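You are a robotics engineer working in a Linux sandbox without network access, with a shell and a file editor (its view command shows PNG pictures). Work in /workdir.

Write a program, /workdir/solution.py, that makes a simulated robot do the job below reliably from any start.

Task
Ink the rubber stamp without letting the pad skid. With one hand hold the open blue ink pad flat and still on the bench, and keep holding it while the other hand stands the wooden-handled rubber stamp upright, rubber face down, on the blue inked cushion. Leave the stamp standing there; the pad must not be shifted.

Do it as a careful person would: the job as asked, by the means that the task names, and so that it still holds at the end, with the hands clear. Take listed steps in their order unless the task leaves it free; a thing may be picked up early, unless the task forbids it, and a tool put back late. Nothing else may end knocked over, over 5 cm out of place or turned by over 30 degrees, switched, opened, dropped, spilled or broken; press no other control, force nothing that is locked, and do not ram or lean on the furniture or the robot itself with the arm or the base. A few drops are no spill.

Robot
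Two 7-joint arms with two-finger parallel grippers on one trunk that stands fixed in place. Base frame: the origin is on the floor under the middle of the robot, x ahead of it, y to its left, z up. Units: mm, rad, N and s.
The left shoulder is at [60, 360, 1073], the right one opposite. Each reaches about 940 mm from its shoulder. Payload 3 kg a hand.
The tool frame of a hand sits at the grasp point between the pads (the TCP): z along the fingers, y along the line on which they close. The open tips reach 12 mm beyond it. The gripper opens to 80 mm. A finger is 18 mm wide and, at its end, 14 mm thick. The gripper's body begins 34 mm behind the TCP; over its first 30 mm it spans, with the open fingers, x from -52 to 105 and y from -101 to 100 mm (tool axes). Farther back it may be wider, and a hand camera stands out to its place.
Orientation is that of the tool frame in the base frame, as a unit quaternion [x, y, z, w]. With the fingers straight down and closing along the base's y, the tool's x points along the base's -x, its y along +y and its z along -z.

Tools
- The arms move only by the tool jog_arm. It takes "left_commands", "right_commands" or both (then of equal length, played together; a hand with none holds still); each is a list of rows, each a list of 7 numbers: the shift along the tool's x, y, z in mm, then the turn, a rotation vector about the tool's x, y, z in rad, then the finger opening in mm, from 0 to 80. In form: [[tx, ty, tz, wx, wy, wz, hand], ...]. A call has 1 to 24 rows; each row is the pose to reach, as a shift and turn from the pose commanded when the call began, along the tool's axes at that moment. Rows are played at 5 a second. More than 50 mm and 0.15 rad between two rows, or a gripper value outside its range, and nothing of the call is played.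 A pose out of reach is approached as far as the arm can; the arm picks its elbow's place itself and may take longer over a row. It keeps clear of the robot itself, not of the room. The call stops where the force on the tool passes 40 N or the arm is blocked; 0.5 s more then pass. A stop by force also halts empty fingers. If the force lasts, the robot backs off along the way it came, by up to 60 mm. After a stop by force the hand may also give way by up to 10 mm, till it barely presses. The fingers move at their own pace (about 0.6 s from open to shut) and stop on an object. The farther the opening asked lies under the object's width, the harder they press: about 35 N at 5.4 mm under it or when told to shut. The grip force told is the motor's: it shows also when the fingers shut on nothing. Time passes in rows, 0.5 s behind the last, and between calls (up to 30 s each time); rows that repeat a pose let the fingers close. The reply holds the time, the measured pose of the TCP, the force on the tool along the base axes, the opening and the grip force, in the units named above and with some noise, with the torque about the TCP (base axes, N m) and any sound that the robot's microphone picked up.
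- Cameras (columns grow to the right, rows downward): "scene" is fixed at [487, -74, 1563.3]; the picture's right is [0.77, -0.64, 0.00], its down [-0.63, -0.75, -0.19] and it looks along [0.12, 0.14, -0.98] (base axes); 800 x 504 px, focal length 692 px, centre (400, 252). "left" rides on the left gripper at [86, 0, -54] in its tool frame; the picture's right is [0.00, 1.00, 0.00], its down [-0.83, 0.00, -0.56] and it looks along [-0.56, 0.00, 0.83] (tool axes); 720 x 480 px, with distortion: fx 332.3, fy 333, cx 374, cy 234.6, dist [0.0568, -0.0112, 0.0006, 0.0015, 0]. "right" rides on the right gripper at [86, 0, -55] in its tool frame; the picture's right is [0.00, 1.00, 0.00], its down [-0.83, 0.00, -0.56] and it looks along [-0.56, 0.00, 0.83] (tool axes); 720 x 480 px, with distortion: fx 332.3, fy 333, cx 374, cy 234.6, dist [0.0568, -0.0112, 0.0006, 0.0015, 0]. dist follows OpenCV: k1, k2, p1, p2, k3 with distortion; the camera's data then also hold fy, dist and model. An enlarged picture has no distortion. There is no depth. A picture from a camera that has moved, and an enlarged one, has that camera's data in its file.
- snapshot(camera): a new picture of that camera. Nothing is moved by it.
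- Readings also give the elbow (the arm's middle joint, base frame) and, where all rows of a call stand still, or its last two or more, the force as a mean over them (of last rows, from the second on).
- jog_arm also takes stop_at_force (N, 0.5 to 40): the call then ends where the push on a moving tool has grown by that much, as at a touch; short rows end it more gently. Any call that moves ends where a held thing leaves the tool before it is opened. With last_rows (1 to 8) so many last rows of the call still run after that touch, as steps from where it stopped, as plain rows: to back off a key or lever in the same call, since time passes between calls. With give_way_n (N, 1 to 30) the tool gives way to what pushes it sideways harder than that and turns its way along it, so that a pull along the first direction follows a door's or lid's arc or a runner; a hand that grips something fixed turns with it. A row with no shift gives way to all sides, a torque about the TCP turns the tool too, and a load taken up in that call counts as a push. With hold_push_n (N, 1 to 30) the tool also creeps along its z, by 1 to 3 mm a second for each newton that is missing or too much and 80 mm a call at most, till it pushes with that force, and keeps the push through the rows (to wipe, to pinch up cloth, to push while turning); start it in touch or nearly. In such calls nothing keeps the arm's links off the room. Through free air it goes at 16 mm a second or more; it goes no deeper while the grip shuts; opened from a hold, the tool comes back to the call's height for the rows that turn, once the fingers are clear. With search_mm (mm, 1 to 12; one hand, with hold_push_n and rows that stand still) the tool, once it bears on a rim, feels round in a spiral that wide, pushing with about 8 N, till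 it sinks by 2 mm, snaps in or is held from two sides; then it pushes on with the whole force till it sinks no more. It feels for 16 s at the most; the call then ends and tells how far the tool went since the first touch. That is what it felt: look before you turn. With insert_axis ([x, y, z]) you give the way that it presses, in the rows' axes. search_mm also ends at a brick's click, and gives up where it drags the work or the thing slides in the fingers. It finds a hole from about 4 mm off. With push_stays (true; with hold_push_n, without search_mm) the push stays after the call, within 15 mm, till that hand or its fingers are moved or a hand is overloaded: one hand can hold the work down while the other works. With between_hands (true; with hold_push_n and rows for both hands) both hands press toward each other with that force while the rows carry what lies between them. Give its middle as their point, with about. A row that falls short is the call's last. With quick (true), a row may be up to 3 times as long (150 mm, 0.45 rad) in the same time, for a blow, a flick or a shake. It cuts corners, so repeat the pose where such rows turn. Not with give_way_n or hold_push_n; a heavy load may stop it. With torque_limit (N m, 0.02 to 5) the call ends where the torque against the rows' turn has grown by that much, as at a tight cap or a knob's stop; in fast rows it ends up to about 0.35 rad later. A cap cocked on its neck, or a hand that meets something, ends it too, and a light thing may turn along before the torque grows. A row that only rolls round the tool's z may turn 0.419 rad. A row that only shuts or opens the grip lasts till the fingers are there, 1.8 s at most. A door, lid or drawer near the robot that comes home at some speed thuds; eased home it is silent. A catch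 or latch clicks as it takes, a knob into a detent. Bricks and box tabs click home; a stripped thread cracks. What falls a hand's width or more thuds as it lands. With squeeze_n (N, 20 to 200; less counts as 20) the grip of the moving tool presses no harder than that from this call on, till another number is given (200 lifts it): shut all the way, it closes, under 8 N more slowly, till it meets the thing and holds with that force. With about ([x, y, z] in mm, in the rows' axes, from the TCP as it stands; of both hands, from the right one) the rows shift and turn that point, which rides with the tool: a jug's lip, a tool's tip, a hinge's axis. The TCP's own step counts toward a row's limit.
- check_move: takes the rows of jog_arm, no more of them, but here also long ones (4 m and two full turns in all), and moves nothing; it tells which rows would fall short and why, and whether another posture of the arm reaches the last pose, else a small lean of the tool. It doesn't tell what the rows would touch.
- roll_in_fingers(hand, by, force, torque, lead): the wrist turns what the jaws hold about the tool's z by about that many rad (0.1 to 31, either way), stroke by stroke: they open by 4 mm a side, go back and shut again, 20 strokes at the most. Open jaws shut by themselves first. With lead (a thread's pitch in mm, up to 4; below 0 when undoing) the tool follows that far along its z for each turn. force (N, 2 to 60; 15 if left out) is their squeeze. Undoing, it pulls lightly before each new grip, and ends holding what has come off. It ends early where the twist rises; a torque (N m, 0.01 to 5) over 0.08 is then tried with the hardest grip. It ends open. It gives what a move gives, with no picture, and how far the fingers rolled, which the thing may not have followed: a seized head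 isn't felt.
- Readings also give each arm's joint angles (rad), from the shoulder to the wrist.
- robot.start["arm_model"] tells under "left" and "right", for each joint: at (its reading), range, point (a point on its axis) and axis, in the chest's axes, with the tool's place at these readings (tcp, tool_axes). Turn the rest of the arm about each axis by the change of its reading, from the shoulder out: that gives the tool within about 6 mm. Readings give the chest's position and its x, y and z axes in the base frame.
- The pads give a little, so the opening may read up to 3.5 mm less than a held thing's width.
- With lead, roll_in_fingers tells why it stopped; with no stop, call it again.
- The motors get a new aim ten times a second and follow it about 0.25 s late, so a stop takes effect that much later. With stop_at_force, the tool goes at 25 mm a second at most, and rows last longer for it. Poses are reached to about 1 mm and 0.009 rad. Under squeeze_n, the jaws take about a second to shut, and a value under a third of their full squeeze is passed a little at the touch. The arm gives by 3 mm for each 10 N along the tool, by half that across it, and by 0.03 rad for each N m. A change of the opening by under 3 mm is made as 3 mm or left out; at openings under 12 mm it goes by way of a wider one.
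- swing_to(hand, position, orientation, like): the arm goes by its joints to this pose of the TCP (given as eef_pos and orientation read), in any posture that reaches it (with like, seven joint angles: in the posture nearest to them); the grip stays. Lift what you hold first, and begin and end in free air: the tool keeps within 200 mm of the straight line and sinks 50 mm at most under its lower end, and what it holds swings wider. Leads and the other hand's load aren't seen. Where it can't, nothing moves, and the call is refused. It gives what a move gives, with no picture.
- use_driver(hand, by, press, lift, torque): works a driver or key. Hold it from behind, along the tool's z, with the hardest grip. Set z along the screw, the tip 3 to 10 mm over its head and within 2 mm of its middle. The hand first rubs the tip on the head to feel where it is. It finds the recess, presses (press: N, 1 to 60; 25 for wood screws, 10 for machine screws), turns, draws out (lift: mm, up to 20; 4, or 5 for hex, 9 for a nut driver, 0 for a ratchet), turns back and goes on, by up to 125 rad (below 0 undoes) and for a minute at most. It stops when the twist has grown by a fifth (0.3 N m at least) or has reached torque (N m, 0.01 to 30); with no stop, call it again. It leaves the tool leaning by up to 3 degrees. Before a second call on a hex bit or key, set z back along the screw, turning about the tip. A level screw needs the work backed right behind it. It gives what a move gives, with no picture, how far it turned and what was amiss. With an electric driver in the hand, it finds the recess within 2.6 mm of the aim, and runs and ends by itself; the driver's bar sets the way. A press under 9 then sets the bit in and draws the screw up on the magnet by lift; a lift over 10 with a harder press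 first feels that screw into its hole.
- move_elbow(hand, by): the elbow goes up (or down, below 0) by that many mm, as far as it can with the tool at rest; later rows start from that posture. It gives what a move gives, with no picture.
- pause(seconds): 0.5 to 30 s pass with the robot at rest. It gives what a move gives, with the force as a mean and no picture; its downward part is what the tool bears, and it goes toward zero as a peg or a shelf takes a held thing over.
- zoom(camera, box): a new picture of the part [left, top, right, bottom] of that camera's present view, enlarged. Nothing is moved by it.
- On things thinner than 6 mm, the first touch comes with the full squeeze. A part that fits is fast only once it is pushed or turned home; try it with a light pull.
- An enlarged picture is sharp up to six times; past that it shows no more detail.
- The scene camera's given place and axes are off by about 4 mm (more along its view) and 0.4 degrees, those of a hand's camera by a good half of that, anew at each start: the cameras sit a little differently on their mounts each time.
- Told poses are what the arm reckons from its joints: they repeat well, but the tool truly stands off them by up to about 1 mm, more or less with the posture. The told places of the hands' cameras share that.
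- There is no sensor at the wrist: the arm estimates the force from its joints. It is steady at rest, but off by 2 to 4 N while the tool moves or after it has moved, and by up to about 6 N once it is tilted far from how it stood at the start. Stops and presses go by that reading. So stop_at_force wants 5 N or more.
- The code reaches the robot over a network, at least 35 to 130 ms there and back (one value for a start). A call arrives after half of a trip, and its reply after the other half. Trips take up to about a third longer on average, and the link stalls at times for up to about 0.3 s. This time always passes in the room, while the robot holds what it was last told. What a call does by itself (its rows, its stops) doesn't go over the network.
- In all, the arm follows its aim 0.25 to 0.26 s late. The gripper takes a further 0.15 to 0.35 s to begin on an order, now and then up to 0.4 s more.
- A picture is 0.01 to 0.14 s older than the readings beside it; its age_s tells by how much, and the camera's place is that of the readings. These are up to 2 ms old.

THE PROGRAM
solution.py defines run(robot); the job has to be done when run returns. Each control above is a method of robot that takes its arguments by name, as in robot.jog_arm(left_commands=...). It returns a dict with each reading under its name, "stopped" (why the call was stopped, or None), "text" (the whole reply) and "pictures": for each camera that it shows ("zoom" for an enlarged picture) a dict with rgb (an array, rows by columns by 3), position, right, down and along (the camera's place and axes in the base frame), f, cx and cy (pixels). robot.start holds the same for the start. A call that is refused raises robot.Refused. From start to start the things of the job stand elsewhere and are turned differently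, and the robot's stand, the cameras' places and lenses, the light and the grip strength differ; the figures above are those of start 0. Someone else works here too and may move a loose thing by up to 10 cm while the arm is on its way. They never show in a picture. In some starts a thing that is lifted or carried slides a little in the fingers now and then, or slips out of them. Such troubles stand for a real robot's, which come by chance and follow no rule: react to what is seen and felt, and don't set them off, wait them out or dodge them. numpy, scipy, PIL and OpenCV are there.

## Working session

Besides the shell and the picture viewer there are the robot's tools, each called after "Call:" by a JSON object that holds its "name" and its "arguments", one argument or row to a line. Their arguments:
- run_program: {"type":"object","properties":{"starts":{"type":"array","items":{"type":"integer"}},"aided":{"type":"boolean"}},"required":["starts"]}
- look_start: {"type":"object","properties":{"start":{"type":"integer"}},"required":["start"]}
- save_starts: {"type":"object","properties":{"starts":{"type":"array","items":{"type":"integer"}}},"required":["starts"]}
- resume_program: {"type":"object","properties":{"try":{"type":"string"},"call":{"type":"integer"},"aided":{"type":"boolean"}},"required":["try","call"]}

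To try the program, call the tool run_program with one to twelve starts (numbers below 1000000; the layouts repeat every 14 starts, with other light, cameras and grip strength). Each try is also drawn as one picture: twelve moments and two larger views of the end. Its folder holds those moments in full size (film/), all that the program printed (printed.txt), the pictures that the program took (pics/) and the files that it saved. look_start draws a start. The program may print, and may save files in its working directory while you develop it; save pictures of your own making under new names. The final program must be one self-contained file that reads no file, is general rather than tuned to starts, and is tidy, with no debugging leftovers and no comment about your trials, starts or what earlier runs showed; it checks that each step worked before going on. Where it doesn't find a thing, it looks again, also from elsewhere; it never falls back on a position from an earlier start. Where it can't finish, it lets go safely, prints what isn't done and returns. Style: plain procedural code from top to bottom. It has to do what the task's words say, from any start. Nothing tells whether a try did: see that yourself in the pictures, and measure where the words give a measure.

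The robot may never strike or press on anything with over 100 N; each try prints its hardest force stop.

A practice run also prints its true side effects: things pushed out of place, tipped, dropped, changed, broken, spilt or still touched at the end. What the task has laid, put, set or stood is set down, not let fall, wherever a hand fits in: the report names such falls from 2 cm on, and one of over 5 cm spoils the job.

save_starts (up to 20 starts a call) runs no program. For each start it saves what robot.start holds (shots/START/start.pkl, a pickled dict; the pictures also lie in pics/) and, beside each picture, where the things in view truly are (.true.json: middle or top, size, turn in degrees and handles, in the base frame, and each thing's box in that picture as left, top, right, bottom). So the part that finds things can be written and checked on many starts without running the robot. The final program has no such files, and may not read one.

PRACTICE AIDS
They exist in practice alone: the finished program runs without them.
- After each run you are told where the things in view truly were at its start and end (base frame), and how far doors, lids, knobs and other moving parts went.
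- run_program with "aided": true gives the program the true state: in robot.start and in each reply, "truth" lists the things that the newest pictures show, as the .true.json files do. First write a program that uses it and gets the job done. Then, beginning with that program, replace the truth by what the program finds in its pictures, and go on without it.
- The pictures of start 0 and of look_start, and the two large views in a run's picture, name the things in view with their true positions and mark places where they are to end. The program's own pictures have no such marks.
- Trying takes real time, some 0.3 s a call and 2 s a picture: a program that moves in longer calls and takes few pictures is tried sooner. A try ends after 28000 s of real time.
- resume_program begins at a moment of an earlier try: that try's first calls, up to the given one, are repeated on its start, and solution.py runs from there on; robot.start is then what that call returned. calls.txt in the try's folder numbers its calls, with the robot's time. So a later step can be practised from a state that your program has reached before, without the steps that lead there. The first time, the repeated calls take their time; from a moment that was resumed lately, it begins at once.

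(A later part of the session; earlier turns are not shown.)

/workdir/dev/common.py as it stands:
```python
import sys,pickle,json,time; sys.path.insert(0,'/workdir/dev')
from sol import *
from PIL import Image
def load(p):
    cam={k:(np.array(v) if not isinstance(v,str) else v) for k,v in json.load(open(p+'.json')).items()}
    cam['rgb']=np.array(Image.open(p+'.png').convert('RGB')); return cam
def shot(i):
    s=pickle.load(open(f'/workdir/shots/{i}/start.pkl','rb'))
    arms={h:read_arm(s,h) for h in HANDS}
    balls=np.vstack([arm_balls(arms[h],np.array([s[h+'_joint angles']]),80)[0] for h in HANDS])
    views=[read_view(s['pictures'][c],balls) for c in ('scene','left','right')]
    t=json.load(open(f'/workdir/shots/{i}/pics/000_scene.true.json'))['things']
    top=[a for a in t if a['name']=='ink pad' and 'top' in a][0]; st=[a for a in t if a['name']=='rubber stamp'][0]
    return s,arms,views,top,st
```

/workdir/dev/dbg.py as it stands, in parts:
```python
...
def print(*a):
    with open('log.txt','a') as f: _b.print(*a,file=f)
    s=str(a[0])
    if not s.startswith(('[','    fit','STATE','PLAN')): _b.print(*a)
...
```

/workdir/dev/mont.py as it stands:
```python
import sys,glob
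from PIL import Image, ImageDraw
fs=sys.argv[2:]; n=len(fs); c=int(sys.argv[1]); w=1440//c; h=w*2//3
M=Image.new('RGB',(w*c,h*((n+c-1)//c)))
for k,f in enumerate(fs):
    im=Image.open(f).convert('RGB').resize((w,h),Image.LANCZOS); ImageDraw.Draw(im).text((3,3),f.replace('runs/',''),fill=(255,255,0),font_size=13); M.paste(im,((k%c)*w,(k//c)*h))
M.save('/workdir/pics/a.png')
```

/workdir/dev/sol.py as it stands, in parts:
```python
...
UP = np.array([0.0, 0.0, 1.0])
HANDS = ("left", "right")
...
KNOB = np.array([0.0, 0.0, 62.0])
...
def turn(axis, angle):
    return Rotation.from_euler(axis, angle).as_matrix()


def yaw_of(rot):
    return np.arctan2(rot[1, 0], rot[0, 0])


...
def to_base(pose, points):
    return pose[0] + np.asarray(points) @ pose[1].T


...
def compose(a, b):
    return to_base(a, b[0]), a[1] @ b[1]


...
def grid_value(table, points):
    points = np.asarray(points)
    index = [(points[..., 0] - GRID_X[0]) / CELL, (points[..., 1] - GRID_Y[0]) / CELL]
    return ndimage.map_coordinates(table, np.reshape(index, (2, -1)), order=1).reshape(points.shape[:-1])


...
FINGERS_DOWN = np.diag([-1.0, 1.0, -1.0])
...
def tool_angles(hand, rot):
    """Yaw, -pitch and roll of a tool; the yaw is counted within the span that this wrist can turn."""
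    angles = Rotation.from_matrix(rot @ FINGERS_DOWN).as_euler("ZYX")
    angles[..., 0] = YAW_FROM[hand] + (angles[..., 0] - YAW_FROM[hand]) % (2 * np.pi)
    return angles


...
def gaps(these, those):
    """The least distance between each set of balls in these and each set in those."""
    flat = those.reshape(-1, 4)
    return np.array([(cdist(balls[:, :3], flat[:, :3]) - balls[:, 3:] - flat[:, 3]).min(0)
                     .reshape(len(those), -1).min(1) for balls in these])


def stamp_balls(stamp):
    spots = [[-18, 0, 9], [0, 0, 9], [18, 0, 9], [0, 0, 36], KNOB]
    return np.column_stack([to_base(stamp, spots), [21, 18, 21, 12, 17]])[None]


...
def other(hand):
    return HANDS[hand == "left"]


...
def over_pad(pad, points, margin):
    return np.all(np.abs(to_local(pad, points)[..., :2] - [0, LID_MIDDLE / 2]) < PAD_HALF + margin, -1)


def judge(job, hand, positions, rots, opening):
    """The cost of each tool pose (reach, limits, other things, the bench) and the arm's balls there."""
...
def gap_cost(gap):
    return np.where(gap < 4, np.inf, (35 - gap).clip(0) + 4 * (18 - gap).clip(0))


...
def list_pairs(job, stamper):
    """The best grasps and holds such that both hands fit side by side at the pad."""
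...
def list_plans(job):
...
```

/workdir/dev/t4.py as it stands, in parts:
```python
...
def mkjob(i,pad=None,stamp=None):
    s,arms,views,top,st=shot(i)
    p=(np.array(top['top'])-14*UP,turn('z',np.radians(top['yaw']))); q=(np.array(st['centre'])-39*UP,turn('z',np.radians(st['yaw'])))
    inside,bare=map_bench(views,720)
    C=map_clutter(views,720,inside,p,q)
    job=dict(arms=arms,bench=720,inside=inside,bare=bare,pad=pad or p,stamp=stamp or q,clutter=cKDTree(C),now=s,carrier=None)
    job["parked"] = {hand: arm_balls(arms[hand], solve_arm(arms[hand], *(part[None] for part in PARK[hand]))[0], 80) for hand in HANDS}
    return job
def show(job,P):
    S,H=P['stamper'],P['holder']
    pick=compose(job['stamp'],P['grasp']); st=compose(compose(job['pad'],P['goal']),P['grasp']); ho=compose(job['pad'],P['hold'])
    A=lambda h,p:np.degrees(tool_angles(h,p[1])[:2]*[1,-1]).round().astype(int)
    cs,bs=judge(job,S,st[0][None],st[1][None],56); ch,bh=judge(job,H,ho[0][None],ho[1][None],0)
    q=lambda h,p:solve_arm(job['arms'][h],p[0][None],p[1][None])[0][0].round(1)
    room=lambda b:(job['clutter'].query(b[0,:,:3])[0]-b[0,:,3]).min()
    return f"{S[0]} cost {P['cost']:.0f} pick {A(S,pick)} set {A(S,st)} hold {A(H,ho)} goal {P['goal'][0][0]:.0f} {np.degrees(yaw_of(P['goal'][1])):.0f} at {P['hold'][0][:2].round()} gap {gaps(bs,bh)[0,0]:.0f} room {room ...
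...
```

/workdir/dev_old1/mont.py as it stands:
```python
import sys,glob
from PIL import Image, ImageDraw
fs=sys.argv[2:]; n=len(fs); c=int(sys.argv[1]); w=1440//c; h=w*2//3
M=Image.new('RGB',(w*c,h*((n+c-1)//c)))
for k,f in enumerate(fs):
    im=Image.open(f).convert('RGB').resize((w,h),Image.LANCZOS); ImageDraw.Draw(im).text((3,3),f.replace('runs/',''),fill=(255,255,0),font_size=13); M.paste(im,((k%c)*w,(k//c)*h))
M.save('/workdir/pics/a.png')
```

```bash
cd /workdir && for d in runs/009_start*; do echo $d; grep -E "wood" $d/log.txt | head -5 | cut -c5-170; done; python3 - <<'E'
import pickle,numpy as np
s=pickle.load(open('/workdir/shots/0/start.pkl','rb')); print(s['arm_model']['left']['range']); print(s['arm_model']['right']['range'])
E
```

```text
runs/009_start1
fit03 left wood [724.4 158.1 719.7] yaw 63 tilt 0.0 c 0.97 moved [-6.8  4.   7.1] err [-1.6  0.1 -0.3] yaw -1 true tilt 0
fit04 left wood [725.1 158.7 717.3] yaw 62 tilt 0.0 c 0.97 moved [ 0.7  0.7 -2.4] err [-0.9  0.7 -2.7] yaw -2 true tilt 0
fit07 left wood [750.9 149.3 749.6] yaw 88 tilt 2.6 c 0.91 moved [-0.4  1.   2.4] err [-2.4 -0.8 -0.4] yaw -1 true tilt 0
fit09 left wood [749.9  31.2 750.3] yaw 88 tilt 3.3 c 0.91 moved [-1.3  1.   2.2] err [-2.4 -1.6  0.2] yaw -1 true tilt 0
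fit12 scene wood [750.   30.8 729.6] yaw 90 tilt 0.0 c 0.89 moved [-0.9  0.7  0. ] err [ 0.   4.8 -4.4] yaw -0 true tilt 0
runs/009_start10
fit04 right wood [595.8 246.3 718.3] yaw 110 tilt 0.0 c 0.89 moved [1.8 2.7 0.4] err [-0.2  4.3 -1.7] yaw 0 true tilt 0
fit05 right wood [596.1 248.5 717.8] yaw 110 tilt 0.0 c 0.71 moved [ 0.3  2.2 -0.5] err [ 0.1  6.5 -2.2] yaw 0 true tilt 0
fit08 right wood [630.9  65.7 751.2] yaw 86 tilt 1.5 c 0.83 moved [-1.7 -2.6  2.3] err [1.  3.  0.2] yaw -2 true tilt 1
fit10 right wood [690.5 168.7 749.8] yaw 87 tilt 2.0 c 0.89 moved [-1.4 -3.   2.5] err [ 1.3  3.4 -0.2] yaw -1 true tilt 1
fit13 scene wood [688.1 166.8 730.9] yaw 88 tilt 0.0 c 0.88 moved [-5.7 -4.7  0. ] err [-1.9  2.8 -3.1] yaw 1 true tilt 0
runs/009_start11
fit03 left wood [739.  347.2 716.4] yaw 41 tilt 0.0 c 0.89 moved [ 1.2 -2.3 -9.2] err [ 0.  -0.8 -3.6] yaw -1 true tilt 0
fit04 left wood [738.6 347.3 718.7] yaw 41 tilt 0.0 c 0.71 moved [-0.4  0.1  2.4] err [-0.4 -0.7 -1.3] yaw -1 true tilt 0
runs/009_start12
fit02 right wood [623.8 197.3 715.3] yaw 3 tilt 0.0 c 0.95 moved [ 3.7 -0.9 -7.2] err [ 4.8  0.3 -4.7] yaw 0 true tilt 0
fit03 right wood [626.4 198.2 714.7] yaw 3 tilt 0.0 c 0.75 moved [ 2.6  0.8 -0.6] err [ 7.4  1.2 -5.3] yaw 0 true tilt 0
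fit11 right wood [ 701.8 -216.3  748.6] yaw 83 tilt 1.9 c 0.95 moved [ 0.9 -4.2  3.6] err [-0.5  3.9 -2.4] yaw 1 true tilt 2
fit13 right wood [ 850.9 -130.8  747.5] yaw 82 tilt 3.2 c 0.80 moved [ 1.7 -2.9  3. ] err [-0.2  4.9 -3.6] yaw -0 true tilt 2
fit16 scene wood [ 852.1 -132.6  730.6] yaw 82 tilt 0.0 c 0.89 moved [ 2.6 -4.7  0. ] err [-0.9  1.4 -3.4] yaw -0 true tilt 0
runs/009_start13
fit03 right wood [725.3 105.7 715.2] yaw 14 tilt 0.0 c 0.87 moved [-5.2 -5.5  2.3] err [ 0.3  1.7 -4.8] yaw 3 true tilt 0
fit04 right wood [725.6 105.7 715.5] yaw 12 tilt 0.0 c 0.81 moved [ 0.3 -0.   0.3] err [ 0.6  1.7 -4.5] yaw 1 true tilt 0
fit12 right wood [ 799.4 -165.8  746.4] yaw 34 tilt 1.0 c 0.82 moved [-0.7  1.5  1. ] err [-0.1  2.8 -4.6] yaw -0 true tilt 1
fit14 right wood [739.6 -63.3 748.2] yaw 34 tilt 1.9 c 0.86 moved [-0.7  0.6  2.4] err [-0.6  0.7 -2.9] yaw -0 true tilt 1
fit17 scene wood [742.6 -66.4 730.2] yaw 32 tilt 0.0 c 0.89 moved [ 1.6 -2.6  0. ] err [ 6.6  3.6 -3.8] yaw -1 true tilt 0
runs/009_start2
fit03 left wood [705.3  73.4 719.1] yaw 109 tilt 0.0 c 0.83 moved [ 3.7 -9.4 -0.3] err [-0.7  0.4 -0.9] yaw 3 true tilt 0
fit04 left wood [705.1  73.5 720.3] yaw 106 tilt 0.0 c 0.79 moved [-0.2  0.1  1.3] err [-0.9  0.5  0.3] yaw 0 true tilt 0
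fit07 left wood [689.9  74.9 751. ] yaw 90 tilt 0.5 c 0.81 moved [-0.6  0.9  0.3] err [-0.9  1.6  1. ] yaw 0 true tilt 0
fit09 left wood [748.7 -29.2 751.7] yaw 91 tilt 0.0 c 0.83 moved [-1.   1.2  1.4] err [-2.3  1.7  1.7] yaw 1 true tilt 0
fit12 scene wood [747.5 -26.6 733. ] yaw 90 tilt 0.0 c 0.88 moved [-4.8  3.6  0. ] err [-5.5  9.4 -1. ] yaw -1 true tilt 0
runs/009_start3
fit04 right wood [682.   42.9 713.9] yaw 48 tilt 0.0 c 0.91 moved [ 3.3  4.3 -1.2] err [ 4.  -3.1 -6.1] yaw -1 true tilt 0
fit05 right wood [682.2  43.  715.4] yaw 48 tilt 0.0 c 0.86 moved [0.1 0.1 1.5] err [ 4.2 -3.  -4.6] yaw -1 true tilt 0
fit08 right wood [ 729.7 -238.8  746.7] yaw 117 tilt 0.8 c 0.72 moved [ 2.2 -0.7  0.7] err [ 4.2  3.  -4.3] yaw -1 true tilt 0
fit10 right wood [ 667.4 -136.3  747.3] yaw 116 tilt 0.2 c 0.83 moved [ 1.8 -1.3  1.2] err [ 4.3  1.6 -3.7] yaw -2 true tilt 0
fit13 scene wood [ 665.8 -136.9  730.9] yaw 118 tilt 0.0 c 0.89 moved [-1.1 -2.7  0. ] err [-11.2   0.1  -3.1] yaw 0 true tilt 0
runs/009_start4
fit04 right wood [643.9 149.2 715.5] yaw 169 tilt 0.0 c 0.88 moved [ 1.   2.9 -7.7] err [-3.1  2.2 -4.5] yaw -1 true tilt 0
fit05 right wood [644.3 147.7 719. ] yaw 168 tilt 0.0 c 0.87 moved [ 0.4 -1.5  3.5] err [-2.7  0.7 -1. ] yaw -2 true tilt 0
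fit08 right wood [ 633.1 -208.   749.8] yaw 159 tilt 3.0 c 0.73 moved [-3.9  0.2 -0.4] err [-2.4  0.6 -1.3] yaw 0 true tilt 2
fit10 right wood [ 693.7 -105.9  749.5] yaw 159 tilt 2.1 c 0.94 moved [-2.9 -1.3  0.8] err [-1.1  0.4 -0.6] yaw -0 true tilt 2
fit13 scene wood [ 697.1 -112.9  732.8] yaw 159 tilt 0.0 c 0.86 moved [-1.  -7.7  0. ] err [ 1.1 -0.9 -1.2] yaw -0 true tilt 0
runs/009_start5
fit03 left wood [760.2 216.  716.5] yaw 157 tilt 0.0 c 0.88 moved [0.1 0.1 1.8] err [ 0.2 -2.  -3.5] yaw -1 true tilt 0
fit04 left wood [759.6 216.7 718.3] yaw 158 tilt 0.0 c 0.81 moved [-0.6  0.7  1.8] err [-0.4 -1.3 -1.7] yaw 0 true tilt 0
fit07 left wood [797.9  66.5 746.1] yaw 114 tilt 0.4 c 0.83 moved [-1.3 -1.3 -2.1] err [-1.4 -0.5 -1.9] yaw 1 true tilt 1
fit15 left wood [656.7 -33.7 719.7] yaw 117 tilt 0.0 c 0.94 moved [0.9 0.9 1.4] err [-1.3 -2.7 -0.3] yaw -1 true tilt 0
fit16 left wood [657.7 -33.  719.5] yaw 121 tilt 0.0 c 0.94 moved [ 1.   0.7 -0.2] err [-0.3 -2.  -0.5] yaw 3 true tilt 0
runs/009_start6
fit03 left wood [828.4 167.8 716.5] yaw 107 tilt 0.0 c 0.94 moved [-7.4 -9.2  2.3] err [-3.6 -4.2 -3.5] yaw -1 true tilt 0
fit04 left wood [828.9 167.6 717.4] yaw 106 tilt 0.0 c 0.91 moved [ 0.5 -0.2  0.8] err [-3.1 -4.4 -2.6] yaw -2 true tilt 0
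fit12 left wood [797.3 123.2 747.9] yaw 86 tilt 1.4 c 0.89 moved [-3.   2.2  0.1] err [-4.1 -2.5 -2.1] yaw -2 true tilt 0
fit14 left wood [737.3  19.2 749. ] yaw 86 tilt 1.1 c 0.92 moved [-3.2  2.9  1.4] err [-4.2 -1.3  0. ] yaw -2 true tilt 0
fit17 scene wood [738.   19.9 729. ] yaw 88 tilt 0.0 c 0.91 moved [-2.9  3.5  0. ] err [ 2.   4.9 -5. ] yaw 0 true tilt 0
runs/009_start7
fit04 left wood [663.2 291.1 714.6] yaw 32 tilt 0.0 c 0.92 moved [-1.6 -0.2 -1.7] err [-1.8 -2.9 -5.4] yaw 0 true tilt 0
fit05 left wood [662.5 290.6 713.9] yaw 34 tilt 0.0 c 0.86 moved [-0.6 -0.5 -0.7] err [-2.5 -3.4 -6.1] yaw 2 true tilt 0
runs/009_start8
fit02 right wood [757.2 166.9 717.7] yaw 130 tilt 0.0 c 0.86 moved [ 6.9  3.8 -2.4] err [ 9.2  2.9 -2.3] yaw 0 true tilt 0
fit03 right wood [756.9 166.6 717.8] yaw 129 tilt 0.0 c 0.72 moved [-0.3 -0.3  0.1] err [ 8.9  2.6 -2.2] yaw -1 true tilt 0
fit06 right wood [ 738.1 -114.9  747.6] yaw -156 tilt 0.9 c 0.91 moved [-1.8 -2.   0.3] err [ 0.3  8.7 -1.4] yaw 1 true tilt 1
fit08 right wood [841.4 -54.3 747.4] yaw -156 tilt 1.4 c 0.82 moved [-1.7 -1.3 -0. ] err [-0.3  9.6 -1.6] yaw 1 true tilt 1
fit11 scene wood [845.3 -57.9 732.7] yaw -158 tilt 0.0 c 0.89 moved [ 0.2 -4.7  0. ] err [ 3.3 -1.9 -1.3] yaw -1 true tilt 0
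[[-2.86234, 2.86234], [-1.72788, 1.72788], [-2.86234, 2.86234], [0.10472, 3.03687], [-2.86234, 2.86234], [-0.57596, 3.12414], [-3.64774, 2.07694]]
[[-2.86234, 2.86234], [-1.72788, 1.72788], [-2.86234, 2.86234], [0.10472, 3.03687], [-2.86234, 2.86234], [-0.57596, 3.12414], [-3.64774, 2.07694]]
```

View /workdir/runs/009_start11/film.png

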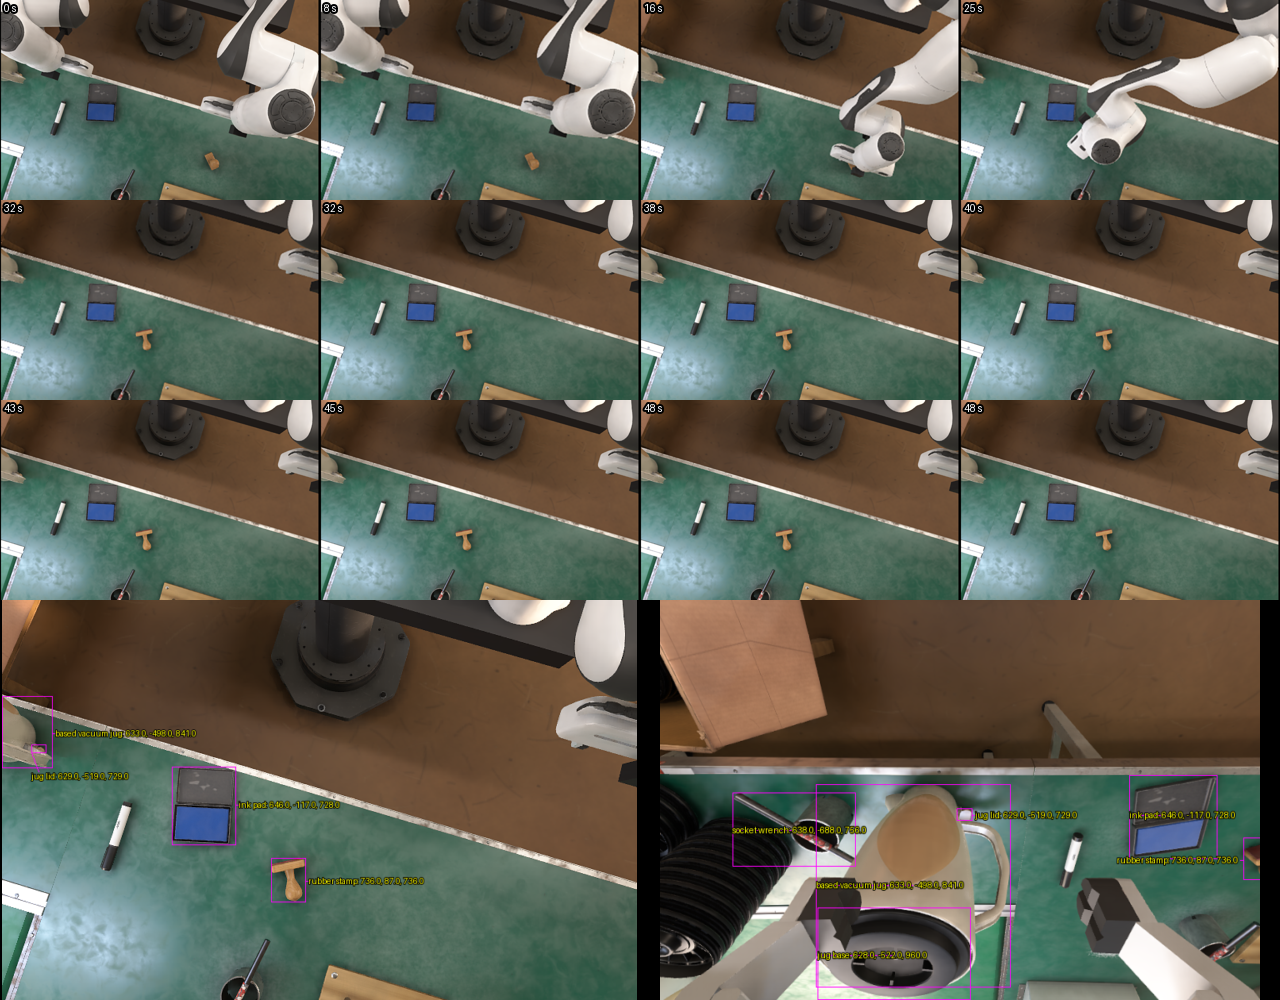

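```bash
cd /workdir && sed -n 12,34p runs/009_start4/log.txt | cut -c1-190; python3 dev/mont.py 3 runs/009_start4/fit04.jpg runs/009_start4/fit05.jpg runs/009_start4/fit09.jpg runs/009_start4/fit10.jpg runs/009_start8/fit02.jpg runs/009_start8/fit03.jpg
```

```text
[7] 21.0 r n1 [645.4, 146.3, 781.9] F[0.2, 1.2, -0.1] w79.9 g0.2 {'stop_at_force': 9}   
[8] 23.0 r n3 [645.4, 146.2, 781.7] F[0.2, 1.2, 0.3] w29.9 g28.3    
[9] 24.4 r n4 [645.6, 146.2, 812.1] F[0.8, 0.6, -1.4] w29.9 g28.1    
[10] 27.9 r n15 [637.4, -209.3, 813.4] F[0.5, 1.0, -0.7] w29.9 g27.9    
[11] 32.5 l n20 [703.0, -7.2, 862.4] F[0.2, -0.5, -0.5] w79.9 g0.1    
    fit06 scene blue [ 697.4 -104.9  720.1] yaw -23 tilt 0.0 c 0.94 moved [-0.3 -0.6  1.1] sight 0.98 err [1.4 0.1 0.1] yaw -0.1
[15] 34.2 l n3 [703.3, -8.7, 781.9] F[0.6, -0.4, -0.5] w79.9 g0.0    
    fit07 scene blue [ 697.2 -105.   719.8] yaw -23 tilt 0.0 c 0.94 moved [-0.2 -0.   0.9] sight 0.98 err [ 1.2  0.  -0.2] yaw -0.1
[19] 36.7 l n3 [703.2, -9.0, 780.9] F[0.4, -0.7, -0.5] w0.0 g21.8    
[20] 37.7 l n2 [702.7, -8.9, 758.9] F[0.2, 1.1, 1.4] w0.0 g21.8    
[21] 40.4 l n14 [702.2, -8.5, 739.1] F[1.2, -0.4, 0.9] w0.0 g21.5 {'stop_at_force': 5} stopped in row 11 (left hand): the force on the tool changed by as much as   
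[22] 42.6 l n8 [703.2, -9.1, 739.0] F[-0.4, 0.7, 7.8] w0.0 g21.9 {'hold_push_n': 8, 'push_stays': True}   
    fit08 right wood [ 633.1 -208.   749.8] yaw 159 tilt 3.0 c 0.73 moved [-3.9  0.2 -0.4] err [-2.4  0.6 -1.3] yaw 0 true tilt 2
[24] 45.0 r n8 [697.0, -106.1, 811.7] F[-0.4, 0.5, -0.6] w29.9 g28.0   | other F[0.1, 0.7, 7.9] press 8 
    fit09 right blue [ 697.1 -111.3  721.6] yaw -24 tilt 0.0 c 0.93 moved [-0.1 -6.3  2.6] sight 0.61 err [ 0.1 -5.3  1.6] yaw -0.7
    fit10 right wood [ 693.7 -105.9  749.5] yaw 159 tilt 2.1 c 0.94 moved [-2.9 -1.3  0.8] err [-1.1  0.4 -0.6] yaw -0 true tilt 2
[27] 46.3 r n1 [698.8, -113.2, 812.5] F[0.0, 1.4, -0.2] w29.9 g28.0   | other F[0.3, 0.7, 7.6] press 8 
    fit11 right blue [ 697.2 -111.1  721.1] yaw -24 tilt 0.0 c 0.92 moved [0.1 0.2 2.1] sight 0.61 err [ 0.2 -5.1  1.1] yaw -0.8
[29] 49.3 r n14 [697.4, -112.2, 797.6] F[-0.1, -0.2, 2.2] w29.9 g28.1 {'stop_at_force': 5} stopped in row 11 (right hand): the force on the tool changed by as much as | other F[0.7, 0.4, 7.7
[30] 50.9 r n3 [697.3, -112.2, 797.7] F[-0.1, 0.1, 1.5] w55.8 g0.0   | other F[0.5, 0.5, 7.6] press 8 
[31] 53.9 r n12 [645.3, -228.9, 901.5] F[0.5, 1.3, 1.3] w55.8 g0.1   | other F[-0.1, -1.2, 7.5] press 8 
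[32] 58.8 r n21 [429.0, -449.0, 1051.0] F[0.8, 0.9, 0.8] w79.9 g0.1   | other F[-0.1, -1.4, 7.7] press 8 
[33] 60.6 l n6 [702.2, -7.8, 859.3] F[0.0, -0.3, -0.5] w0.0 g22.3    
```

View /workdir/pics/a.png

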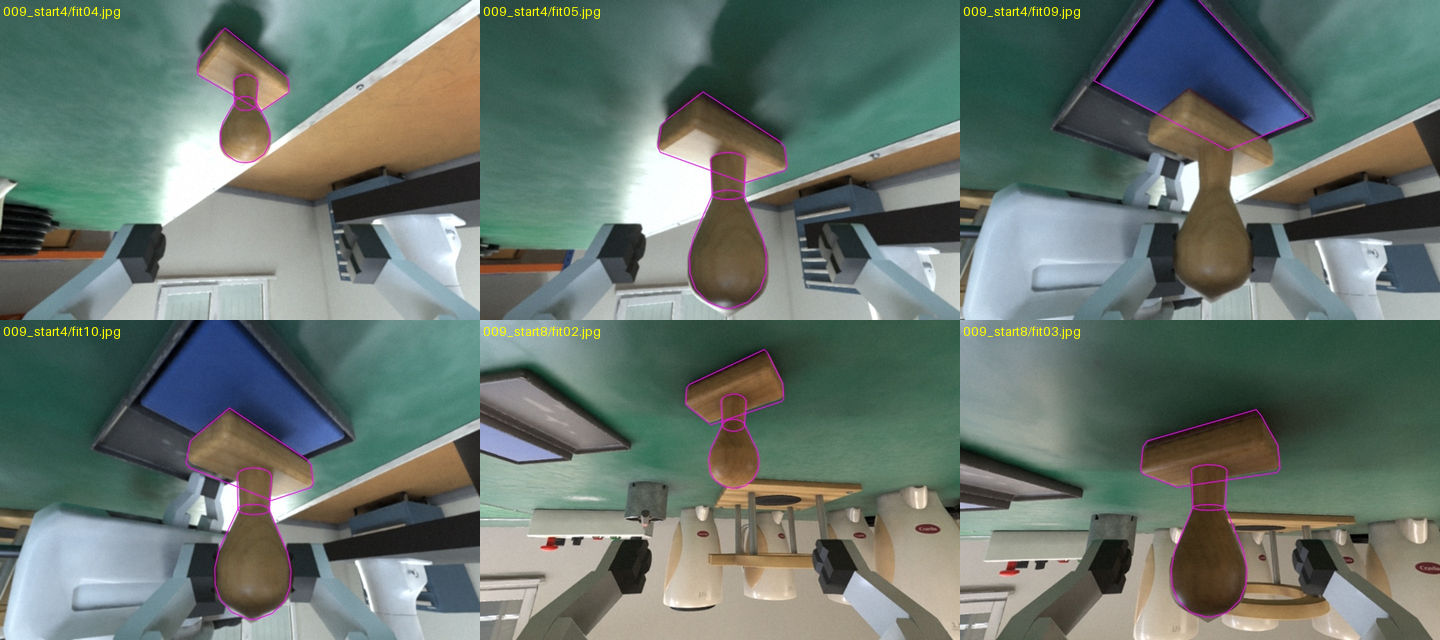

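```bash
cd /workdir && cat > dev/cases.py <<'E'
from t4 import *
rng=np.random.default_rng(1); cases=[]; jobs={}
for i in range(14):
    job=mkjob(i); jobs[i]={k:v for k,v in job.items() if k!='now'}; jobs[i]['now']={k:v for k,v in job['now'].items() if k!='pictures'}
    n=0
    while n<10:
        a=rng.uniform(0,2*np.pi); d=rng.uniform(45,100); c=to_base(job['pad'],[0,36,0])+d*np.array([np.cos(a),np.sin(a),0])
        R=turn('z',rng.uniform(-.26,.26))@job['pad'][1]; pad=(c-R@[0,36,0],R)
        corners=to_base(pad,[[x,y,12] for x in(-55,0,55) for y in(-36,36,108)])
        if grid_value(job['inside'],c[None])[0]<40 or job['clutter'].query(corners)[0].min()<25: continue
        cases.append((i,pad)); n+=1
pickle.dump((jobs,cases),open('/tmp/cases.pkl','wb'))
E
cat > dev/t5.py <<'E'
from t4 import *
import warnings
jobs,cases=pickle.load(open('/tmp/cases.pkl','rb'))
def casejob(k):
    i,pad=cases[k]; job=dict(jobs[i],pad=pad)
    if over_pad(pad,job['stamp'][0],45):
        v=job['stamp'][0]-to_base(pad,[0,36,0]); job['stamp']=(to_base(pad,[0,36,0])+v/np.linalg.norm(v)*150,job['stamp'][1])
    return job
if __name__=='__main__':
  ks=[int(a) for a in sys.argv[2:]] or range(len(cases))
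  for k in ks[int(sys.argv[1])::2]:
    job=casejob(k); t0=time.time(); plans=list_plans(job); p=job['pad']
    print('%3d L%2d pad %s %4.0f'%(k,cases[k][0],p[0][:2].round(),np.degrees(yaw_of(p[1]))),show(job,plans[0]) if plans else 'NONE pairs %d'%len(list_pairs(job,'left')+list_pairs(job,'right')),'%.1fs'%(time.time()-t0),flush=True)
E
export OMP_NUM_THREADS=1 OPENBLAS_NUM_THREADS=1; python3 dev/cases.py; python3 dev/t5.py 0 > /tmp/a.txt & python3 dev/t5.py 1 > /tmp/b.txt; wait; sort -n /tmp/a.txt /tmp/b.txt > /tmp/base.txt; grep -c NONE /tmp/base.txt; awk '/NONE/ || ($0 ~ /cost/ && $(match($0,/cost [0-9]+/)?0:0) && substr($0,RSTART+5,RLENGTH-5)+0>130)' /tmp/base.txt | cut -c1-190
```

```text
15
 20 L 2 pad [788.  10.]  -94 NONE pairs 0 1.3s
 22 L 2 pad [813. -46.]  -91 NONE pairs 0 1.3s
 23 L 2 pad [817.   2.]  -93 NONE pairs 0 1.3s
 25 L 2 pad [ 808. -115.]  -80 NONE pairs 0 1.3s
 27 L 2 pad [813. -47.]  -96 NONE pairs 0 1.3s
 28 L 2 pad [807. -29.]  -81 NONE pairs 0 1.2s
 33 L 3 pad [ 765. -154.]  -55 r cost 206 pick [-26  30] set [50 30] hold [110 -40] goal 0 0 at [-40.  74.] gap 23 room 41 11 aside [-120.    0.] q4 1.5 1.7 0.6 3.1s
 37 L 3 pad [ 682. -201.]  -74 l cost 144 pick [-71  45] set [-14  45] hold [151  15] goal -10 0 at [ 2. 88.] gap 26 room 76 18 aside [  0. 170.] q4 1.9 1.3 1.0 5.2s
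 38 L 3 pad [ 740. -145.]  -70 r cost 207 pick [-11  20] set [50 20] hold [110 -40] goal 10 0 at [-41.  72.] gap 17 room 59 20 aside [ -60. -104.] q4 1.6 1.7 0.8 3.4s
 55 L 5 pad [ 857. -121.]  117 NONE pairs 0 1.3s
 57 L 5 pad [890. -12.]  115 NONE pairs 0 1.3s
 58 L 5 pad [ 813. -128.]  117 l cost 167 pick [-22  45] set [-63  45] hold [57 24] goal 10 0 at [-35.  90.] gap 25 room 57 14 aside [  0. 120.] q4 1.9 0.7 1.7 2.3s
 59 L 5 pad [856. -42.]  119 l cost 151 pick [-22  38] set [-61  38] hold [74 24] goal 10 0 at [-36.  89.] gap 29 room 13 50 aside [-60. 104.] q4 1.9 0.6 1.3 2.6s
 61 L 6 pad [767. -48.]   76 l cost 165 pick [-42  38] set [-89  38] hold [46 24] goal 10 -15 at [-37.  88.] gap 11 room 48 11 aside [  0. 120.] q4 1.5 1.1 1.9 2.9s
 62 L 6 pad [801. -80.]   90 l cost 212 pick [-42  38] set [-75  38] hold [60 24] goal 10 -15 at [-37.  74.] gap 11 room 38 3 aside [  0. 120.] q4 1.5 0.9 1.7 3.0s
 63 L 6 pad [762. -22.]   73 l cost 137 pick [-72  10] set [-107   10] hold [43 24] goal 10 0 at [-37.  88.] gap 14 room 50 19 aside [  0. 120.] q4 1.0 0.8 1.8 2.7s
 66 L 6 pad [ 761. -108.]   71 l cost 273 pick [-57  45] set [-94  45] hold [161 -40] goal 10 0 at [-33.  94.] gap 15 room 23 -3 aside [  0. 170.] q4 1.4 0.8 2.0 3.6s
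 67 L 6 pad [ 737. -108.]   73 l cost 194 pick [-57  45] set [-92  45] hold [163 -40] goal 10 0 at [-33.  94.] gap 15 room 45 16 aside [ 60. 104.] q4 1.4 1.1 2.1 3.1s
 68 L 6 pad [800. -81.]   80 l cost 205 pick [-57  45] set [-85  45] hold [50 24] goal 10 0 at [-37.  88.] gap 14 room 32 5 aside [  0. 120.] q4 1.4 0.7 1.8 3.0s
 81 L 8 pad [924. -60.]   31 NONE pairs 0 1.3s
 82 L 8 pad [913. -25.]   23 NONE pairs 0 1.3s
 84 L 8 pad [928. -74.]   24 NONE pairs 0 1.3s
 85 L 8 pad [889. -30.]   12 r cost 178 pick [-5 45] set [57 45] hold [-63  24] goal -10 -180 at [-34.  91.] gap 22 room 68 26 aside [-104.  -60.] q4 0.9 0.8 0.8 2.4s
 86 L 8 pad [905.  25.]    6 NONE pairs 0 1.3s
 88 L 8 pad [889. -36.]    8 r cost 202 pick [-5 45] set [53 45] hold [113 -40] goal -10 -180 at [-35.  93.] gap 25 room 72 30 aside [-170.    0.] q4 0.9 0.8 0.9 2.8s
101 L10 pad [713. 241.]  -92 r cost 294 pick [65 45] set [43 45] hold [-122   15] goal 10 0 at [-36.  88.] gap 32 room 84 -20 aside [-104.   60.] q4 1.5 1.0 1.0 5.7s
104 L10 pad [780. 141.]  -79 r cost 268 pick [80 45] set [71 45] hold [-79  24] goal 10 0 at [-38.  60.] gap 15 room 14 1 aside [-120.    0.] q4 1.4 0.9 1.0 4.6s
105 L10 pad [718. 250.]  -96 r cost 330 pick [65 45] set [39 45] hold [-126   15] goal 10 0 at [-36.  74.] gap 27 room 88 -19 aside [-120.    0.] q4 1.5 0.9 1.0 6.4s
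108 L10 pad [723. 119.] -100 r cost 141 pick [80 38] set [50 38] hold [ 80 -32] goal 10 0 at [-39.  72.] gap 24 room 88 8 aside [-104.   60.] q4 1.4 1.4 1.0 3.8s
120 L12 pad [ 907. -129.]   78 r cost 325 pick [-12  45] set [63 45] hold [-207  -40] goal -10 0 at [35. 93.] gap 12 room 37 43 aside [  -0. -120.] q4 1.3 0.6 0.6 1.3s
126 L12 pad [ 900. -132.]   98 NONE pairs 0 1.7s
127 L12 pad [882. -41.]   85 NONE pairs 0 1.8s
128 L12 pad [ 880. -125.]   79 r cost 226 pick [-12  45] set [64 45] hold [-191  -40] goal -10 0 at [33. 94.] gap 15 room 24 76 aside [  -0. -120.] q4 1.3 1.0 1.0 4.1s
129 L12 pad [888. -65.]   94 NONE pairs 0 1.6s
```

```bash
cd /workdir && cat > dev/t6.py <<'E'
from t5 import *
warnings.simplefilter('ignore')
rng=np.random.default_rng(0)
def rot3(yaw,lean,roll): return Rotation.from_euler("ZYX",np.column_stack([yaw,-lean,roll])).as_matrix()@FINGERS_DOWN
def jud(job,hand,P,R,op):
    c,b=judge(job,hand,P,R,op); low=(b[:,-13:,2]-b[:,-13:,3]).min(1)<730; c[low]=np.inf; return c,b
def study(k):
    job=casejob(k); pad=job['pad']; res={}
    for S in HANDS:
        H=other(S); N=16000
        yaw=rng.uniform(0,2*np.pi,N); lean=np.radians(rng.uniform(-85,50,N)); lean[:N//2]=np.radians(rng.uniform(-45,45,N//2))
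        roll=np.radians(rng.choice([0,0,-20,20,-10,10],N)); al=rng.choice([-10,0,10],N); ac=rng.choice([0,0,-6,6],N)
        R=rot3(yaw,lean,roll); P=np.column_stack([al,ac,np.full(N,14.)])+KNOB-1.5*UP-3*R[:,:,2]
        gc,gb=jud(job,S,to_base(pad,P),pad[1]@R,56); gc+=25*lean**2+.8*abs(al)+abs(ac)+60*roll**2
        N=24000
        hy=rng.uniform(0,2*np.pi,N); hl=np.radians(rng.uniform(-43,27,N)); hr=np.radians(rng.choice([0,0,-14,14,-8,8],N))
        tray=rng.random(N)<.3
        x=np.where(tray,rng.choice([-41,41],N),rng.choice([-36,36,0,-36,36],N)); y=np.where(tray,rng.choice([-20,0,20],N),72+rng.choice([-17,0,17],N))
        HR=rot3(hy,hl,hr); z=np.where(tray,15,4)+7*abs(np.sin(hl))+12*abs(np.sin(hr)); sp=np.column_stack([x,y,z])
        hc,hb=jud(job,H,to_base(pad,sp-12*HR[:,:,2]),pad[1]@HR,0); hc+=25*hl**2
        subsets={'base':(roll==0)&(ac==0)&(lean>-.79),'sroll':(ac==0)&(lean>-.79),'steep':(roll==0)&(ac==0),'all':roll==roll}
        hsub={'lid':(hr==0)&~tray,'hroll':~tray,'tray':hr==0}
        for gn,hn in (('base','lid'),('sroll','lid'),('steep','lid'),('base','hroll'),('base','tray'),('all','lid'),('all','hroll'),('all','tray')):
            gi=np.flatnonzero(subsets[gn]&(gc<110)); hi=np.flatnonzero(hsub[hn]&(hc<110))
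            if not len(gi) or not len(hi): res.setdefault((gn,hn),(np.inf,'')); continue
            gi=rng.permutation(gi)[:250]; hi=rng.permutation(hi)[:450]
            st=np.array([stamp_balls(compose(pad,(np.array([a,b,14.]),np.eye(3))))[0] for a,b in zip(al[gi],ac[gi])])
            G=np.minimum(gaps(gb[gi],hb[hi]),gaps(st,hb[hi])+8); C=gap_cost(G)+gc[gi,None]+hc[hi]
            a,b=np.unravel_index(C.argmin(),C.shape); g,h=gi[a],hi[b]; D=np.degrees
            ang=lambda hd,R:D(tool_angles(hd,pad[1]@R)*[1,-1,1]).round().astype(int)
            r=(C[a,b],f"{S[0]} set {ang(S,R[g])} {al[g]},{ac[g]} c{gc[g]:.0f} hold {ang(H,HR[h])} at {x[h]},{y[h]} c{hc[h]:.0f} gap {G[a,b]:.0f}")
            if r[0]<res.get((gn,hn),(np.inf,))[0] or (gn,hn) not in res: res[gn,hn]=r
    print(k,'pad',pad[0][:2].round(),round(np.degrees(yaw_of(pad[1]))),' '.join('%s/%s %.0f'%(*n,r[0]) for n,r in res.items()))
    for n in (('all','lid'),('all','tray')): print('      ',n,res[n][1],flush=True)
ks=[20,22,23,25,28,33,38,55,57,62,66,81,82,84,86,101,104,120,126,127,129,88]
for k in ks[int(sys.argv[1])::2]: study(k)
E
export OMP_NUM_THREADS=1 OPENBLAS_NUM_THREADS=1; python3 dev/t6.py 0 > /tmp/a.txt & python3 dev/t6.py 1 > /tmp/b.txt; wait; cat /tmp/a.txt /tmp/b.txt
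```

```text
20 pad [788.  10.] -94 base/lid inf sroll/lid inf steep/lid inf base/hroll inf base/tray 69 all/lid inf all/hroll inf all/tray 62
       ('all', 'lid') 
       ('all', 'tray') r set [103  33 -10] 10,6 c26 hold [-59  22   0] at -41,-20 c20 gap 20
23 pad [817.   2.] -93 base/lid inf sroll/lid inf steep/lid inf base/hroll inf base/tray 79 all/lid inf all/hroll inf all/tray 88
       ('all', 'lid') 
       ('all', 'tray') l set [-83  39   0] -10,6 c45 hold [91 26  0] at 41,-20 c9 gap 15
28 pad [807. -29.] -81 base/lid inf sroll/lid inf steep/lid inf base/hroll inf base/tray 87 all/lid inf all/hroll inf all/tray 90
       ('all', 'lid') 
       ('all', 'tray') l set [-94  29  10] -10,6 c33 hold [79 26  0] at 41,0 c6 gap 11
38 pad [ 740. -145.] -70 base/lid inf sroll/lid inf steep/lid inf base/hroll inf base/tray 48 all/lid inf all/hroll inf all/tray 51
       ('all', 'lid') 
       ('all', 'tray') r set [131  22 -10] 10,6 c20 hold [-34  26   0] at -41,-20 c5 gap 16
57 pad [890. -12.] 115 base/lid inf sroll/lid inf steep/lid inf base/hroll inf base/tray inf all/lid inf all/hroll inf all/tray inf
       ('all', 'lid') 
       ('all', 'tray') l set [-171  -41   20] 10,0 c103 hold [208 -34   0] at -41,20 c67 gap -35
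66 pad [ 761. -108.] 71 base/lid inf sroll/lid inf steep/lid inf base/hroll inf base/tray 60 all/lid inf all/hroll inf all/tray 70
       ('all', 'lid') 
       ('all', 'tray') r set [129  22 -10] -10,-6 c24 hold [-49  24   0] at 41,20 c15 gap 15
82 pad [913. -25.] 23 base/lid inf sroll/lid inf steep/lid inf base/hroll inf base/tray inf all/lid inf all/hroll inf all/tray inf
       ('all', 'lid') 
       ('all', 'tray') 
86 pad [905.  25.] 6 base/lid inf sroll/lid inf steep/lid inf base/hroll inf base/tray inf all/lid inf all/hroll inf all/tray inf
       ('all', 'lid') 
       ('all', 'tray') l set [ -9  42 -10] -10,0 c63 hold [217 -42   0] at -41,0 c85 gap -64
104 pad [780. 141.] -79 base/lid inf sroll/lid inf steep/lid inf base/hroll inf base/tray 60 all/lid inf all/hroll inf all/tray 65
       ('all', 'lid') 
       ('all', 'tray') l set [ 46 -31 -20] -10,0 c26 hold [51 26  0] at 41,-20 c7 gap 15
126 pad [ 900. -132.] 98 base/lid inf sroll/lid inf steep/lid inf base/hroll inf base/tray inf all/lid inf all/hroll inf all/tray inf
       ('all', 'lid') 
       ('all', 'tray') 
129 pad [888. -65.] 94 base/lid inf sroll/lid inf steep/lid inf base/hroll inf base/tray inf all/lid inf all/hroll inf all/tray inf
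       ('all', 'lid') 
       ('all', 'tray') 
22 pad [813. -46.] -91 base/lid inf sroll/lid inf steep/lid inf base/hroll inf base/tray 90 all/lid inf all/hroll inf all/tray 74
       ('all', 'lid') 
       ('all', 'tray') l set [-83  32  10] -10,-6 c24 hold [73 25  0] at 41,20 c9 gap 13
25 pad [ 808. -115.] -80 base/lid inf sroll/lid inf steep/lid inf base/hroll inf base/tray 49 all/lid inf all/hroll inf all/tray 66
       ('all', 'lid') 
       ('all', 'tray') r set [100  46   0] 10,0 c34 hold [-48  27   0] at -41,-20 c7 gap 17
33 pad [ 765. -154.] -55 base/lid inf sroll/lid inf steep/lid inf base/hroll inf base/tray 58 all/lid inf all/hroll inf all/tray 53
       ('all', 'lid') 
       ('all', 'tray') r set [158  23 -20] 10,0 c20 hold [-13  27   0] at -41,-20 c6 gap 16
55 pad [ 857. -121.] 117 base/lid inf sroll/lid inf steep/lid inf base/hroll inf base/tray 174 all/lid inf all/hroll inf all/tray inf
       ('all', 'lid') 
       ('all', 'tray') 
62 pad [801. -80.] 90 base/lid inf sroll/lid inf steep/lid inf base/hroll inf base/tray 49 all/lid inf all/hroll inf all/tray 66
       ('all', 'lid') 
       ('all', 'tray') r set [-84 -45   0] -10,0 c39 hold [-59  27   0] at 41,20 c6 gap 17
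81 pad [924. -60.] 31 base/lid inf sroll/lid inf steep/lid inf base/hroll inf base/tray inf all/lid inf all/hroll inf all/tray inf
       ('all', 'lid') 
       ('all', 'tray') 
84 pad [928. -74.] 24 base/lid inf sroll/lid inf steep/lid inf base/hroll inf base/tray inf all/lid inf all/hroll inf all/tray inf
       ('all', 'lid') 
       ('all', 'tray') 
101 pad [713. 241.] -92 base/lid inf sroll/lid inf steep/lid inf base/hroll inf base/tray 42 all/lid inf all/hroll inf all/tray 41
       ('all', 'lid') 
       ('all', 'tray') l set [-126   21    0] -10,0 c12 hold [54 27  0] at 41,-20 c7 gap 17
120 pad [ 907. -129.] 78 base/lid inf sroll/lid inf steep/lid inf base/hroll inf base/tray inf all/lid inf all/hroll inf all/tray inf
       ('all', 'lid') 
       ('all', 'tray') 
127 pad [882. -41.] 85 base/lid inf sroll/lid inf steep/lid inf base/hroll inf base/tray inf all/lid inf all/hroll inf all/tray inf
       ('all', 'lid') 
       ('all', 'tray') 
88 pad [889. -36.] 8 base/lid inf sroll/lid inf steep/lid inf base/hroll inf base/tray inf all/lid inf all/hroll inf all/tray inf
       ('all', 'lid') 
       ('all', 'tray') 
```

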